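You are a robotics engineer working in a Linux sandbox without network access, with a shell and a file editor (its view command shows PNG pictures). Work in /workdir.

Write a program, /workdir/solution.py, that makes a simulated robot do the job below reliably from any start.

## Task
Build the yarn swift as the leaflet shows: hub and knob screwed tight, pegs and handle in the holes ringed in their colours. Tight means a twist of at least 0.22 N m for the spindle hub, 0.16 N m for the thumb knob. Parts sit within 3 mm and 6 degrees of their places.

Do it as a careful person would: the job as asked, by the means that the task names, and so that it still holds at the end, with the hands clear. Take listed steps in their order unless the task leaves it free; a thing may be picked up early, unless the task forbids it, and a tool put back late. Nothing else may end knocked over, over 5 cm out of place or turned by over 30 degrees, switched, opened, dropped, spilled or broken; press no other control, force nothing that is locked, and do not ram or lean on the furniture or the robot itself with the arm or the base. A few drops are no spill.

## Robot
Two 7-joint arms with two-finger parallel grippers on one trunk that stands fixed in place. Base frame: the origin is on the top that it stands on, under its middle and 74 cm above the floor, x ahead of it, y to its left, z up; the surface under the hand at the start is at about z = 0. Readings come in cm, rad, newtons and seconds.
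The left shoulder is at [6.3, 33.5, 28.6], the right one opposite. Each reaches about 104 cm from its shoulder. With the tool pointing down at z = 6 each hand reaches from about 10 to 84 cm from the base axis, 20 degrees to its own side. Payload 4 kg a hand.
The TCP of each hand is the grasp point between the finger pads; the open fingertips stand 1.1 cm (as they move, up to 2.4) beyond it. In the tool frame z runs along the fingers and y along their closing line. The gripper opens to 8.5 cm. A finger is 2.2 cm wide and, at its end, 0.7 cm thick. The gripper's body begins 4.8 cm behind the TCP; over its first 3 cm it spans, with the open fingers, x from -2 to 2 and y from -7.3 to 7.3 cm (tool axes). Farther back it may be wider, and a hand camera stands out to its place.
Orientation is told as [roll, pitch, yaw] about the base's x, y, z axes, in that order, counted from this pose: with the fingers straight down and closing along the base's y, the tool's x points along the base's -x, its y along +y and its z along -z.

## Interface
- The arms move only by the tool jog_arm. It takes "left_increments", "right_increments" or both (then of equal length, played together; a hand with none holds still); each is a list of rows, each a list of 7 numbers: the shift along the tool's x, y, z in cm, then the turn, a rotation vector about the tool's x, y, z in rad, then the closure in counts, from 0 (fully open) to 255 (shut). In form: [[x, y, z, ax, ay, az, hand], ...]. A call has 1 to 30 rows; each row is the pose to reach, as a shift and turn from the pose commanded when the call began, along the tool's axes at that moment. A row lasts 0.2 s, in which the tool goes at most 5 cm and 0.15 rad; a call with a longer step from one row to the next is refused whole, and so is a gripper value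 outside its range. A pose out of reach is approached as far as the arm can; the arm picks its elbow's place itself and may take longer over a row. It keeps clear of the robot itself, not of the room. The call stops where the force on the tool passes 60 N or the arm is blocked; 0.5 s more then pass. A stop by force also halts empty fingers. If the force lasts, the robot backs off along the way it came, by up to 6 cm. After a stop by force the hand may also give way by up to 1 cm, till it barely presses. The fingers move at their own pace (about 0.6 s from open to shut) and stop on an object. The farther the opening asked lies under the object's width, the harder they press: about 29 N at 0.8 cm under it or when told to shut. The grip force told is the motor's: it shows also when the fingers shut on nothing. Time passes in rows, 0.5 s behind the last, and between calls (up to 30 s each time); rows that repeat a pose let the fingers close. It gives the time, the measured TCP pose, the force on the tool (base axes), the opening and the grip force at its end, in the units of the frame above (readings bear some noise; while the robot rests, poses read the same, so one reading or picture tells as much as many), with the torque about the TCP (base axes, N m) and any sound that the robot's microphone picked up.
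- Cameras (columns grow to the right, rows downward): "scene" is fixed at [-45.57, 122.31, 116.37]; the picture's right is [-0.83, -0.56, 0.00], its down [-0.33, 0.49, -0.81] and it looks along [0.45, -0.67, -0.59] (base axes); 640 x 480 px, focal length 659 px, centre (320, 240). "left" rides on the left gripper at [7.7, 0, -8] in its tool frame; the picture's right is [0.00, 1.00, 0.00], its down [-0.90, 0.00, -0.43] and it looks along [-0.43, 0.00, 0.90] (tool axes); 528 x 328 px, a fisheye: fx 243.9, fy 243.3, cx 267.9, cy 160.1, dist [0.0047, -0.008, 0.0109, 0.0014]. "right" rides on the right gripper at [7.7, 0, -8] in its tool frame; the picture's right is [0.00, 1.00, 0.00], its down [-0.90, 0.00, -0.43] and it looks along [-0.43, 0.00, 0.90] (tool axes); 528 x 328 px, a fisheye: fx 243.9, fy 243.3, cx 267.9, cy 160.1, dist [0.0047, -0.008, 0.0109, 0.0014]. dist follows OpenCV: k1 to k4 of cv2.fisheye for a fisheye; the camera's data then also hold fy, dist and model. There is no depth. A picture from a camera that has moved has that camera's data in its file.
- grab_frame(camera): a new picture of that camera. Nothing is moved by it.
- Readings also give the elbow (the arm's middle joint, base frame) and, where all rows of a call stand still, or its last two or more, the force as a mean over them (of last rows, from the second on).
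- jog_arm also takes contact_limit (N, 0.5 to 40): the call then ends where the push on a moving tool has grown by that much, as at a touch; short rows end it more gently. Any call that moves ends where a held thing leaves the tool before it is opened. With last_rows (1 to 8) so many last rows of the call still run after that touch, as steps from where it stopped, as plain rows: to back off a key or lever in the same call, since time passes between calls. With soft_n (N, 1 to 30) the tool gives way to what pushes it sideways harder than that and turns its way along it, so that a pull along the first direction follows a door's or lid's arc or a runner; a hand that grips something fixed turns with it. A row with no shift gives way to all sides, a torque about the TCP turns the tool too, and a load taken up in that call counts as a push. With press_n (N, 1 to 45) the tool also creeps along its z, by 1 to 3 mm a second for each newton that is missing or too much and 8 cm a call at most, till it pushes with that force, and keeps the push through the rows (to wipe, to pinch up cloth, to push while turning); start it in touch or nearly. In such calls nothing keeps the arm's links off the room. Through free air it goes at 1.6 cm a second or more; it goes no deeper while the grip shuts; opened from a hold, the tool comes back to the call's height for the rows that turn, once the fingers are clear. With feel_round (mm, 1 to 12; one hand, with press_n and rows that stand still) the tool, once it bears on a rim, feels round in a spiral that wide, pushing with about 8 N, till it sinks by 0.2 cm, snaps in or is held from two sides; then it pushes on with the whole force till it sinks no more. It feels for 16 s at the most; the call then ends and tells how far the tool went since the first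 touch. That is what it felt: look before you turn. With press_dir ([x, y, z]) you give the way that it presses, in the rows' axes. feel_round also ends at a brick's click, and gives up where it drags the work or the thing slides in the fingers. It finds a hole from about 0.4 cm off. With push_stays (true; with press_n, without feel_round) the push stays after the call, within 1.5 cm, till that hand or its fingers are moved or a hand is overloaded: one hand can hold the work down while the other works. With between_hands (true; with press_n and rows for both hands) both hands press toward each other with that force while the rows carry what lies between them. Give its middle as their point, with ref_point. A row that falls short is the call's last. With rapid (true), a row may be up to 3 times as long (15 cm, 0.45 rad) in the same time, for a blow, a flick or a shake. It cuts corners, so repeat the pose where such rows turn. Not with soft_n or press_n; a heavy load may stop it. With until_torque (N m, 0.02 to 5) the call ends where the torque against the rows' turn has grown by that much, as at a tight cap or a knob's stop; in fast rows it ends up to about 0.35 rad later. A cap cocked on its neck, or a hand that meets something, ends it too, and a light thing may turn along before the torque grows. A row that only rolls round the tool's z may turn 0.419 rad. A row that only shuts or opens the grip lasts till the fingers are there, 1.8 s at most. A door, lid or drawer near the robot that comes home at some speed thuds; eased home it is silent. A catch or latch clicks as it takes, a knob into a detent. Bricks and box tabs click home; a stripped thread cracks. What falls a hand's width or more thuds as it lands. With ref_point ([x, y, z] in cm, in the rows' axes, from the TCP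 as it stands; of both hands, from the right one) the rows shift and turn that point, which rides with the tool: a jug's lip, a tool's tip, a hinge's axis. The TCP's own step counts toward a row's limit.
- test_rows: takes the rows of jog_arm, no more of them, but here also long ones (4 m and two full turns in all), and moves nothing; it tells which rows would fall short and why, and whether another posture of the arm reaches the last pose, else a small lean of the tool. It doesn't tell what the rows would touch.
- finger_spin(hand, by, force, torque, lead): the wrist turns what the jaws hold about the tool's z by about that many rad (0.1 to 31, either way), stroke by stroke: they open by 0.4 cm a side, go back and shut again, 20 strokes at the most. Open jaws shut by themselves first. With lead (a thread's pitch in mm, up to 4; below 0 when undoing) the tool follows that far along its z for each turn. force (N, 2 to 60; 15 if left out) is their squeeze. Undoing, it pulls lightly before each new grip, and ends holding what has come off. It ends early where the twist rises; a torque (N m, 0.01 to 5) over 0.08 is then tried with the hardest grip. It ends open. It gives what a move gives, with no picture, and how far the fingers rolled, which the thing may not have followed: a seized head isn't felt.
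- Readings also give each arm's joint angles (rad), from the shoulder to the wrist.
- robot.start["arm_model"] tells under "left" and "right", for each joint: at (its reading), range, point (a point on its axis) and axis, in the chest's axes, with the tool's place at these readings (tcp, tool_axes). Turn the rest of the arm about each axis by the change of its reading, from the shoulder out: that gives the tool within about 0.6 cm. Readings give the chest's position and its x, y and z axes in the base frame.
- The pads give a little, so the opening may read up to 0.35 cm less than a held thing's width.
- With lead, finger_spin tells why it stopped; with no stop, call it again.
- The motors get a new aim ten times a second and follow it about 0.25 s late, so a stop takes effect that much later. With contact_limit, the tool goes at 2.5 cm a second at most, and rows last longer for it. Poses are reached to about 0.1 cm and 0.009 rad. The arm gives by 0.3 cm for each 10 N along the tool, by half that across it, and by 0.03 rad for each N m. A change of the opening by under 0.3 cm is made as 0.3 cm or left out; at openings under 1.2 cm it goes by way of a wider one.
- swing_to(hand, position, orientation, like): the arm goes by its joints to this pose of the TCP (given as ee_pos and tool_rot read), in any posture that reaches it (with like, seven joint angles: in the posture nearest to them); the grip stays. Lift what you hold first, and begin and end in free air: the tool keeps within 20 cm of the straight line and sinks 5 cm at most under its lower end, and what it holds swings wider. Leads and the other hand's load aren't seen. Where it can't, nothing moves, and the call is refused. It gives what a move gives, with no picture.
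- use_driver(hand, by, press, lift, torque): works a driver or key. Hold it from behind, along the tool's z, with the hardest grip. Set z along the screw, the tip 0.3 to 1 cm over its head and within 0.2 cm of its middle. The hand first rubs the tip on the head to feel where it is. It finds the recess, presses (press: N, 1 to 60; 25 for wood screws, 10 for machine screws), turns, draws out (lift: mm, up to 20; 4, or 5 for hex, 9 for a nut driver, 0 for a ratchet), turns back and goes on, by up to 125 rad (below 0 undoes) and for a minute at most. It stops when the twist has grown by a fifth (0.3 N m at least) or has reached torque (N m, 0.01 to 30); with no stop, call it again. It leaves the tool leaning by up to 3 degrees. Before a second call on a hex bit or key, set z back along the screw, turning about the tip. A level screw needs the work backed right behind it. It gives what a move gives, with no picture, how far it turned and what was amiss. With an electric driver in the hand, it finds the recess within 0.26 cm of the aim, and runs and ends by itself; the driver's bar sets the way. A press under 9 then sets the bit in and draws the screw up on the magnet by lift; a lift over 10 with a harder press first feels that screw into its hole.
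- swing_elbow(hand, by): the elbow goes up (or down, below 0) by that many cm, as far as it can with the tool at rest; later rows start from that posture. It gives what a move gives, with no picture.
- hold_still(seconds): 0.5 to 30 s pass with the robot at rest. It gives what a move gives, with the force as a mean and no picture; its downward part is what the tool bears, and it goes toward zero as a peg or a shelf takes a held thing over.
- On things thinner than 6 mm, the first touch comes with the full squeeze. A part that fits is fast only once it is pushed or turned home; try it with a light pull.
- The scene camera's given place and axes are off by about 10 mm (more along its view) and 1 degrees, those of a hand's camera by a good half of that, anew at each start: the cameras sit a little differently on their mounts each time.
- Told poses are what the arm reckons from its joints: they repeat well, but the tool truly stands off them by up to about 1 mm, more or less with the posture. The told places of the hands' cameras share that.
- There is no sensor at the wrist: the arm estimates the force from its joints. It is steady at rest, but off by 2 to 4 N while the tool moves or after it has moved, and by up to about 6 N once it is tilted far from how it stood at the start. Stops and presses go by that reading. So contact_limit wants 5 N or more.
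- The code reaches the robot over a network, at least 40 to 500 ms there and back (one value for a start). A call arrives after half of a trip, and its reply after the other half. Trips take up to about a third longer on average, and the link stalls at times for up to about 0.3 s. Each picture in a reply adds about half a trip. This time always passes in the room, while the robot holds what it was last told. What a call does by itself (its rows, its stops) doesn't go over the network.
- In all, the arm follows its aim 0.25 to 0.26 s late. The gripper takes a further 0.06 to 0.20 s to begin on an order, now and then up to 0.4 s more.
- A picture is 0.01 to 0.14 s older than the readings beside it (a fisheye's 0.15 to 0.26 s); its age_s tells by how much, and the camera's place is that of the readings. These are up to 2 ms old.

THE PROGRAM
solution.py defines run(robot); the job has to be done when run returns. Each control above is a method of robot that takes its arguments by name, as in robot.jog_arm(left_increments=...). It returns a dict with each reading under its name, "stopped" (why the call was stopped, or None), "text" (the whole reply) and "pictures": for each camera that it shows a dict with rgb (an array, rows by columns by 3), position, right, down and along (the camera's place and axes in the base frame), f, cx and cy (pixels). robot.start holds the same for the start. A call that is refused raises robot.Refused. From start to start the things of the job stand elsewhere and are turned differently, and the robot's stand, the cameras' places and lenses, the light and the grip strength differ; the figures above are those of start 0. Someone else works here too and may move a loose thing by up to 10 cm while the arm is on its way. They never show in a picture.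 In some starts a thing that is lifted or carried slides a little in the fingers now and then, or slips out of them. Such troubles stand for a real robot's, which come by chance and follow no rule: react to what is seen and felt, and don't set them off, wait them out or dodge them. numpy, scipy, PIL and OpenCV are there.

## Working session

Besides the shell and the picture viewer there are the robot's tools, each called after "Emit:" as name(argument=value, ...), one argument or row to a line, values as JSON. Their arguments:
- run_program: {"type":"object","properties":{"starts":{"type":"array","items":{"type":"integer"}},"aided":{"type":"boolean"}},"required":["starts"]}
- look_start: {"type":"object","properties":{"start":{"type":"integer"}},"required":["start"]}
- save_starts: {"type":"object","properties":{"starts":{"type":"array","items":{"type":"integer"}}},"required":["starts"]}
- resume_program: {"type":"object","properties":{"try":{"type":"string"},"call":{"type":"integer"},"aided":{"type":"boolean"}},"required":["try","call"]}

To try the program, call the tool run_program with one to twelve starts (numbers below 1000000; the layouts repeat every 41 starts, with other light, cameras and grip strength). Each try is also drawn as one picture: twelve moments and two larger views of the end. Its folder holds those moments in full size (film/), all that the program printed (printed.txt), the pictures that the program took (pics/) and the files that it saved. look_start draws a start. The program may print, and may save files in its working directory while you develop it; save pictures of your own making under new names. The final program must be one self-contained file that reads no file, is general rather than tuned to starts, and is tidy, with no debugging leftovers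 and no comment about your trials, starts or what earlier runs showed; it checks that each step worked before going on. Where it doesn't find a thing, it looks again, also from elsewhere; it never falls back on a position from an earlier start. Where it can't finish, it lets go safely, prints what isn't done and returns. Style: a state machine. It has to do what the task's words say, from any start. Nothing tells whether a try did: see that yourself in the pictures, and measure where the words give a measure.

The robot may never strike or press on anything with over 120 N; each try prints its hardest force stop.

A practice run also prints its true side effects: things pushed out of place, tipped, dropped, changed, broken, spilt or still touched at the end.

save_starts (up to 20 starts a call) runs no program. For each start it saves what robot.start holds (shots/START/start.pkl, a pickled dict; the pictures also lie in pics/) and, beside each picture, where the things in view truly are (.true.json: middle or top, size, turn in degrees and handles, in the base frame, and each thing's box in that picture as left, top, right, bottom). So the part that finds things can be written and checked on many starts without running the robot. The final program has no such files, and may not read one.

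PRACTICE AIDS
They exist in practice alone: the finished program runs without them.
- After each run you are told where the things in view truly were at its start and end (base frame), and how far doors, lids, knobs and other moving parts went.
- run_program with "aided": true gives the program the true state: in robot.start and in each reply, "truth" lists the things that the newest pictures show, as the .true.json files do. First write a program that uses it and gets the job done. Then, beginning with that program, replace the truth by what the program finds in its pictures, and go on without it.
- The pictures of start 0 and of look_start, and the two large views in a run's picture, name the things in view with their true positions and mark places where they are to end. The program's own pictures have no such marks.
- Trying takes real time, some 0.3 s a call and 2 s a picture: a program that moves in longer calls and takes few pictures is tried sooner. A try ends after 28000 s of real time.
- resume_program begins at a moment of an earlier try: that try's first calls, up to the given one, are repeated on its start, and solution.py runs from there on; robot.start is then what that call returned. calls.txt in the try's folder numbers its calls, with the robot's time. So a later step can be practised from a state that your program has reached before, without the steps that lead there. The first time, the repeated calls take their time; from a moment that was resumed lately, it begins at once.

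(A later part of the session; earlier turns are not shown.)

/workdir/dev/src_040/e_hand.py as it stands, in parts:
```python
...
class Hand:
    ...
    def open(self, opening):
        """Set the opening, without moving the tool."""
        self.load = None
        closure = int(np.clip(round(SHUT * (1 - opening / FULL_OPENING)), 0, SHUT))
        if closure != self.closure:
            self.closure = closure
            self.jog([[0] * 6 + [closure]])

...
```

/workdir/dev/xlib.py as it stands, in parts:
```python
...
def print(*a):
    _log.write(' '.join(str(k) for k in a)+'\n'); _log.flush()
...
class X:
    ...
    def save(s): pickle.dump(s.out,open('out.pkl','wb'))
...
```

View /workdir/dev/a.png

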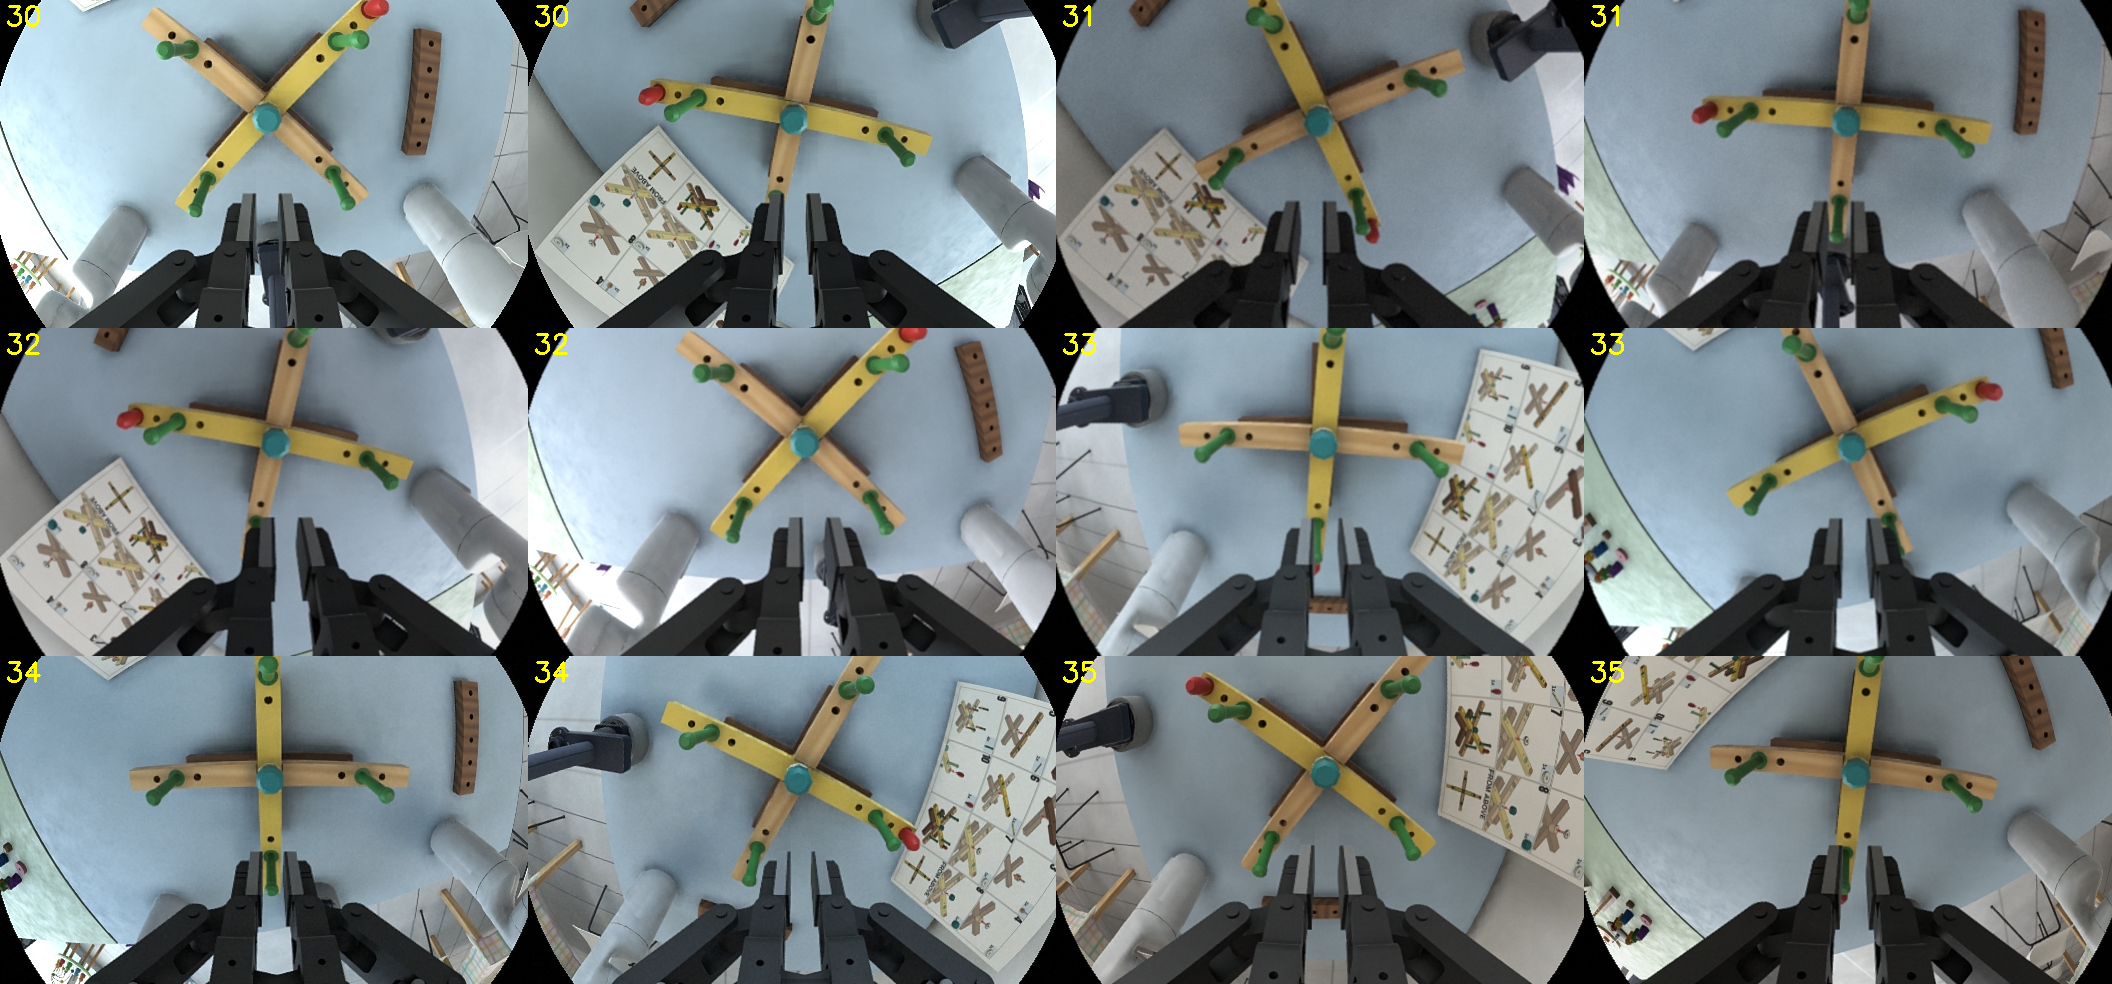

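View /workdir/dev/b.png

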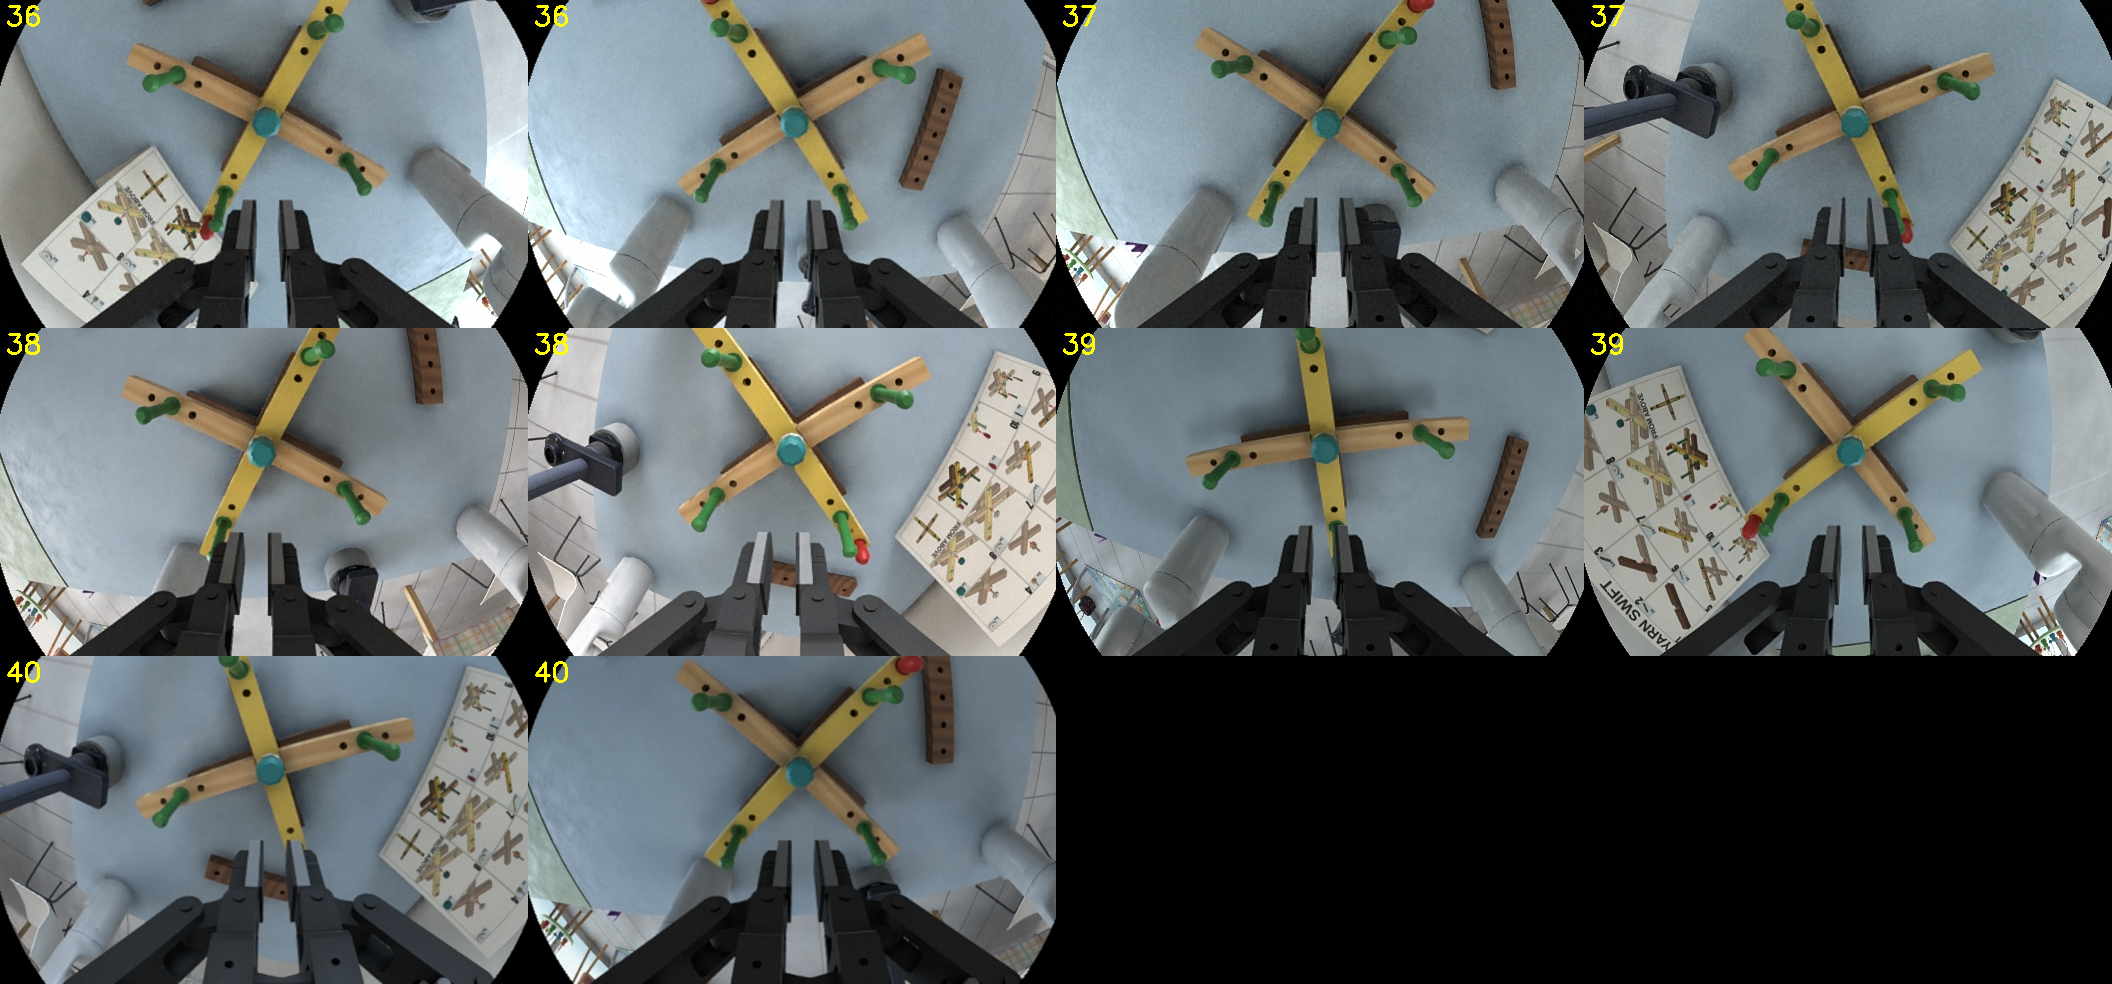

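```bash
cd /workdir; head -5 runs/040_start30/calls.txt | cut -c1-250; grep -c "" runs/040_start30/calls.txt; grep -n -i "torque" runs/040_start30/calls.txt | head -30 | cut -c1-220; cat runs/040_start30/pics/$(ls runs/040_start30/pics | grep json | sed -n 40p)
```

```text
1 4.9 s jog_arm
2 5.1 s grab_frame
3 5.6 s grab_frame
4 9.7 s jog_arm
5 10.0 s grab_frame
621
{"position": [28.91, -8.22, 22.0], "right": [-1.0, 0.0032, -0.002], "down": [0.0019, 0.9022, 0.4314], "along": [0.0032, 0.4314, -0.9022], "f": 243.9, "cx": 267.9, "cy": 160.1, "fy": 243.3, "dist": [0.0047, -0.008, 0.0109, 0.0014], "model": "fisheye", "age_s": 0.217}
```

View /workdir/runs/040_start30/film.png

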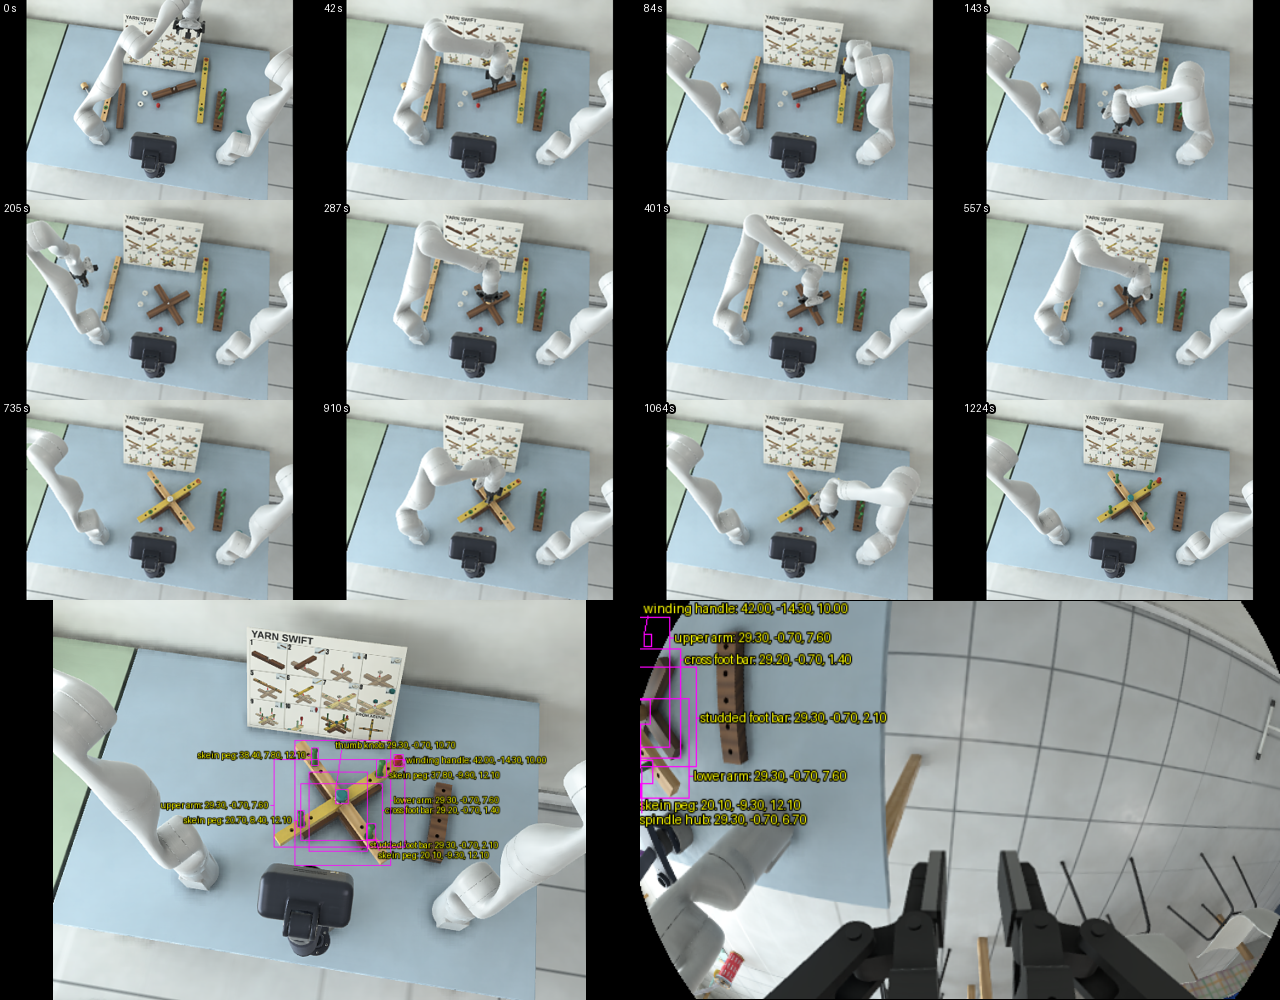

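```bash
cd /workdir && cmp solution.py dev/final_040.py && echo "same as tested build" && wc -l solution.py && python3 dev/lint.py; ls runs | tail -15; ls runs/040_start32 runs/040_start32/film; grep -n "open(\|imread\|imwrite\|truth\|pickle\|np.load" solution.py
```

```text
same as tested build
2484 solution.py
036_start91
037_start110
038_start110
039_start110
040_start30
040_start31
040_start32
040_start33
040_start34
040_start35
040_start36
040_start37
040_start38
040_start39
040_start40
runs/040_start32:
calls.txt
film
film.png
pics
printed.txt
solution.py

runs/040_start32/film:
00_0s.png
01_52s.png
02_80s.png
03_121s.png
04_161s.png
05_240s.png
06_305s.png
07_426s.png
08_535s.png
09_738s.png
10_863s.png
11_994s.png
983:    def open(self, opening):
2018:        hand.open(1.2)
2123:        hand.open(opening)
2195:        hand.open(self.move.width + 1.0)
2233:        hand.open(self.move.width + 0.6)
2347:        hand.open(width + 1.3)
2392:        hand.open(1.2)
2462:            hand.open(hand.opening + 1.0)
```

View /workdir/runs/040_start32/film.png

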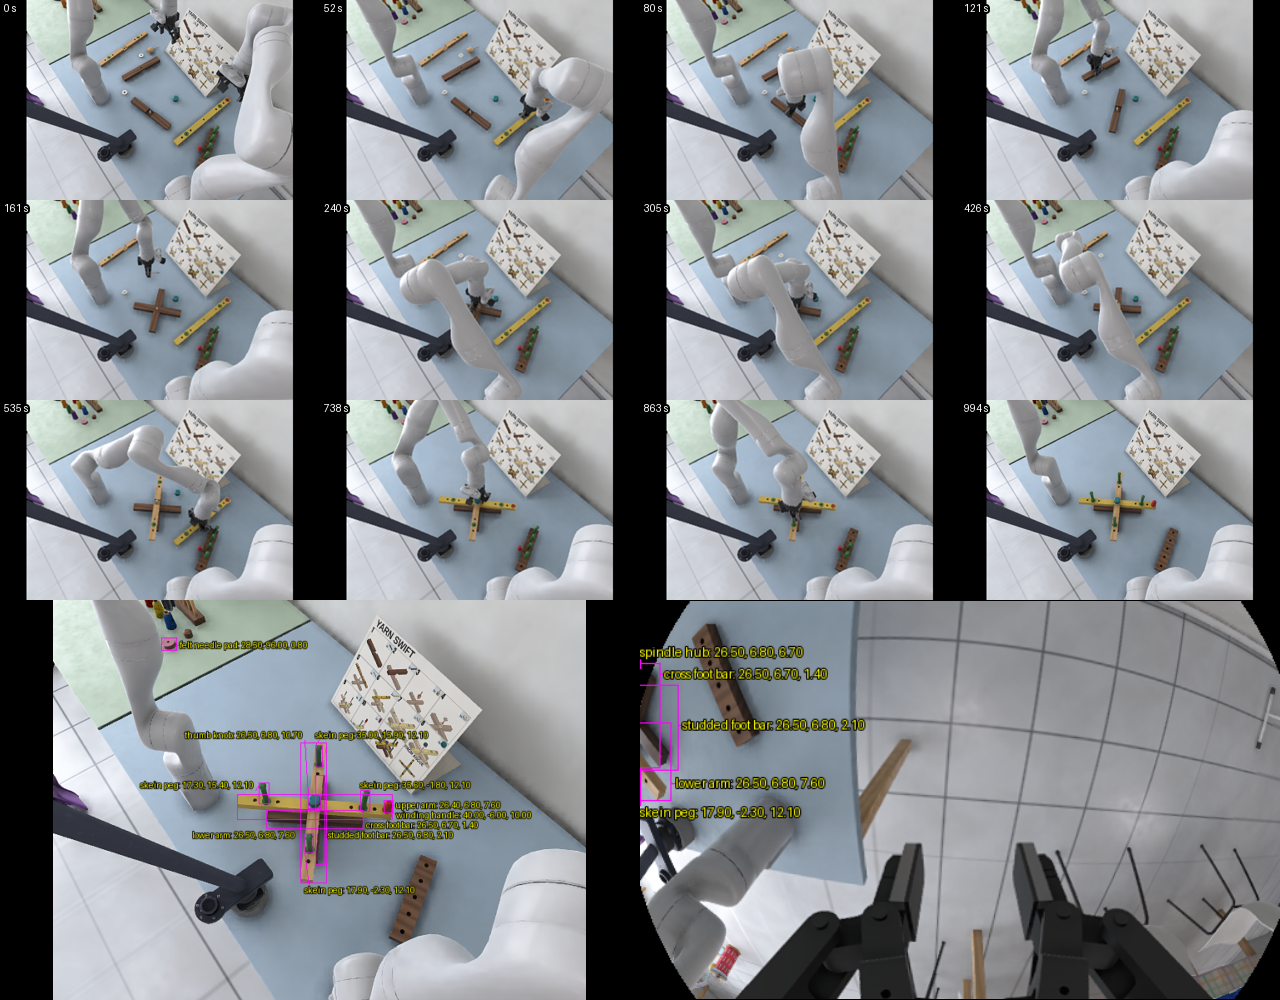

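```bash
cd /workdir && cat runs/040_start32/printed.txt | head -60; ls runs/040_start32/pics | tail -50; grep -n "" runs/040_start32/calls.txt | awk 'NR%25==0' | cut -c1-140 | head -40
```

```text
The yarn swift is built.
501_left.json
501_left.png
508_left.json
508_left.png
510_left.json
510_left.png
513_left.json
513_left.png
517_left.json
517_left.png
523_left.json
523_left.png
530_left.json
530_left.png
532_left.json
532_left.png
535_left.json
535_left.png
538_left.json
538_left.png
544_left.json
544_left.png
553_left.json
553_left.png
555_left.json
555_left.png
558_left.json
558_left.png
561_left.json
561_left.png
567_left.json
567_left.png
575_left.json
575_left.png
577_left.json
577_left.png
580_left.json
580_left.png
583_left.json
583_left.png
587_left.json
587_left.png
591_left.json
591_left.png
597_left.json
597_left.png
607_left.json
607_left.png
610_left.json
610_left.png
25:25 42.9 s test_rows
50:50 85.9 s jog_arm
75:75 127.0 s grab_frame
100:100 168.9 s jog_arm
125:125 210.7 s test_rows
150:150 264.9 s jog_arm
175:175 344.6 s jog_arm
200:200 401.1 s jog_arm
225:225 433.6 s jog_arm
250:250 472.8 s test_rows
275:275 516.3 s grab_frame
300:300 554.2 s grab_frame
325:325 592.1 s jog_arm
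350:350 642.2 s jog_arm
375:375 719.2 s jog_arm
400:400 775.0 s jog_arm
425:425 806.4 s jog_arm
450:450 836.1 s jog_arm
475:475 869.8 s jog_arm
500:500 903.6 s test_rows
525:525 940.9 s grab_frame
550:550 974.0 s jog_arm
```

```bash
cd /workdir && python3 - <<'E'
import glob,os
from PIL import Image, ImageDraw
fs=sorted(glob.glob('runs/040_start32/pics/*.png'))
print([os.path.basename(f) for f in fs][-75:])
E
sed -n 295,352p runs/040_start32/calls.txt | tr '\n' ';'
```

```text
['029_left.png', '035_right.png', '040_right.png', '043_right.png', '048_right.png', '055_right.png', '065_right.png', '071_right.png', '083_left.png', '091_left.png', '094_left.png', '101_left.png', '108_left.png', '116_left.png', '121_left.png', '132_right.png', '141_right.png', '146_right.png', '153_right.png', '161_right.png', '163_right.png', '250_right.png', '257_right.png', '264_right.png', '266_right.png', '272_right.png', '282_left.png', '292_left.png', '294_left.png', '300_left.png', '307_left.png', '314_left.png', '319_left.png', '325_left.png', '333_left.png', '335_left.png', '340_left.png', '346_left.png', '354_left.png', '356_left.png', '361_left.png', '367_left.png', '375_left.png', '377_left.png', '473_left.png', '479_left.png', '487_left.png', '489_left.png', '492_left.png', '495_left.png', '501_left.png', '508_left.png', '510_left.png', '513_left.png', '517_left.png', '523_left.png', '530_left.png', '532_left.png', '535_left.png', '538_left.png', '544_left.png', '553_left.png', '555_left.png', '558_left.png', '561_left.png', '567_left.png', '575_left.png', '577_left.png', '580_left.png', '583_left.png', '587_left.png', '591_left.png', '597_left.png', '607_left.png', '610_left.png']
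295 545.7 s grab_frame;296 547.4 s jog_arm;297 551.2 s jog_arm;298 552.2 s jog_arm;299 554.0 s jog_arm;300 554.2 s grab_frame;301 556.8 s test_rows;302 556.9 s test_rows;303 558.0 s jog_arm;304 558.1 s test_rows;305 562.3 s jog_arm;306 562.4 s grab_frame;307 563.8 s jog_arm;308 567.0 s jog_arm;309 568.7 s jog_arm;310 570.4 s jog_arm;311 570.5 s test_rows;312 577.1 s jog_arm;313 577.3 s grab_frame;314 579.5 s jog_arm;315 579.6 s grab_frame;316 581.3 s jog_arm;317 584.2 s jog_arm;318 585.4 s jog_arm;319 587.5 s jog_arm;320 587.6 s grab_frame;321 588.1 s test_rows;322 588.2 s test_rows;323 589.4 s jog_arm;324 589.5 s test_rows;325 592.1 s jog_arm;326 592.3 s grab_frame;327 593.6 s jog_arm;328 596.9 s jog_arm;329 598.1 s jog_arm;330 599.7 s jog_arm;331 599.8 s test_rows;332 603.3 s jog_arm;333 603.4 s grab_frame;334 605.3 s jog_arm;335 605.4 s grab_frame;336 607.1 s jog_arm;337 608.9 s jog_arm;338 609.8 s jog_arm;339 615.2 s jog_arm;340 616.8 s jog_arm;341 622.5 s jog_arm;342 623.5 s jog_arm;343 625.2 s jog_arm;344 626.0 s jog_arm;345 632.7 s jog_arm;346 634.3 s jog_arm;347 639.4 s jog_arm;348 640.4 s jog_arm;349 641.4 s jog_arm;350 642.2 s jog_arm;351 648.9 s jog_arm;352 650.3 s jog_arm;
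```

```bash
cd /workdir && python3 - <<'E'
from PIL import Image, ImageDraw
names=['300','307','314','319','325','333']
W,H=528,328
im=Image.new('RGB',(W*3,H*2))
for i,n in enumerate(names):
    p=Image.open(f'runs/040_start32/pics/{n}_left.png').convert('RGB')
    ImageDraw.Draw(p).text((40,8),n,fill=(255,0,0))
    im.paste(p,((i%3)*W,(i//3)*H))
im.save('dev/check32_ring.png')
E
```

```text
(no output)
```

View /workdir/dev/check32_ring.png

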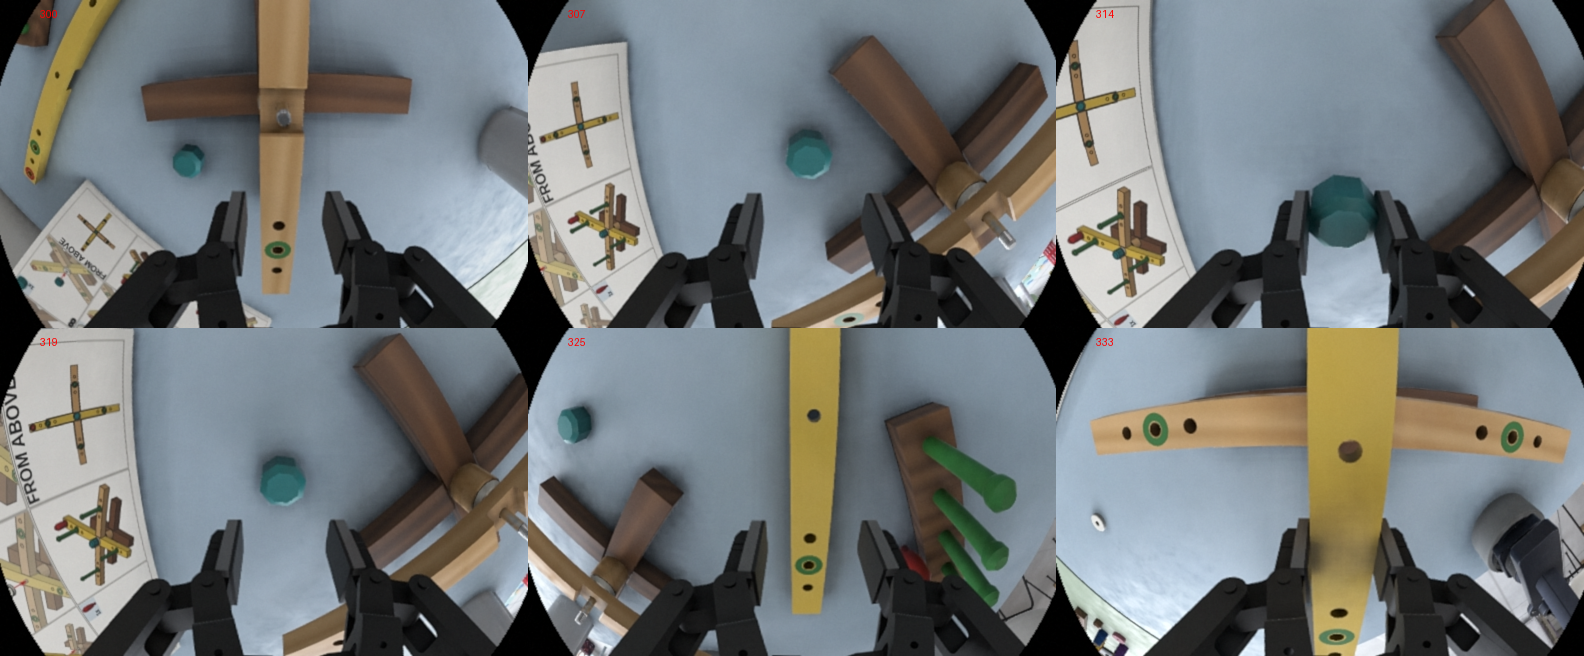

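```bash
cd /workdir && python3 - <<'E'
from PIL import Image, ImageDraw
names=['346','354','356','361','367','375']
W,H=528,328
im=Image.new('RGB',(W*3,H*2))
for i,n in enumerate(names):
    p=Image.open(f'runs/040_start32/pics/{n}_left.png').convert('RGB')
    ImageDraw.Draw(p).text((40,8),n,fill=(255,0,0))
    im.paste(p,((i%3)*W,(i//3)*H))
im.save('dev/check32_ring_b.png')
E
```

```text
(no output)
```

View /workdir/dev/check32_ring_b.png

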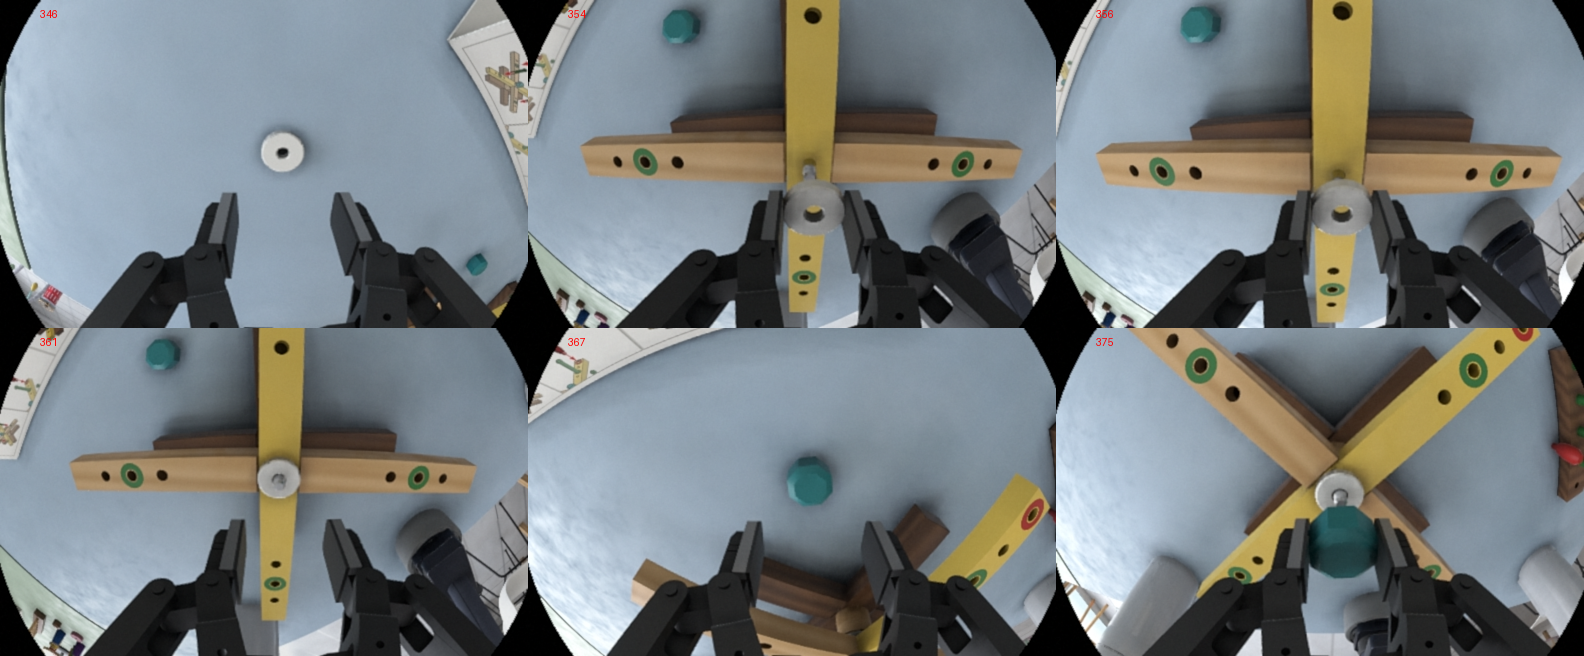

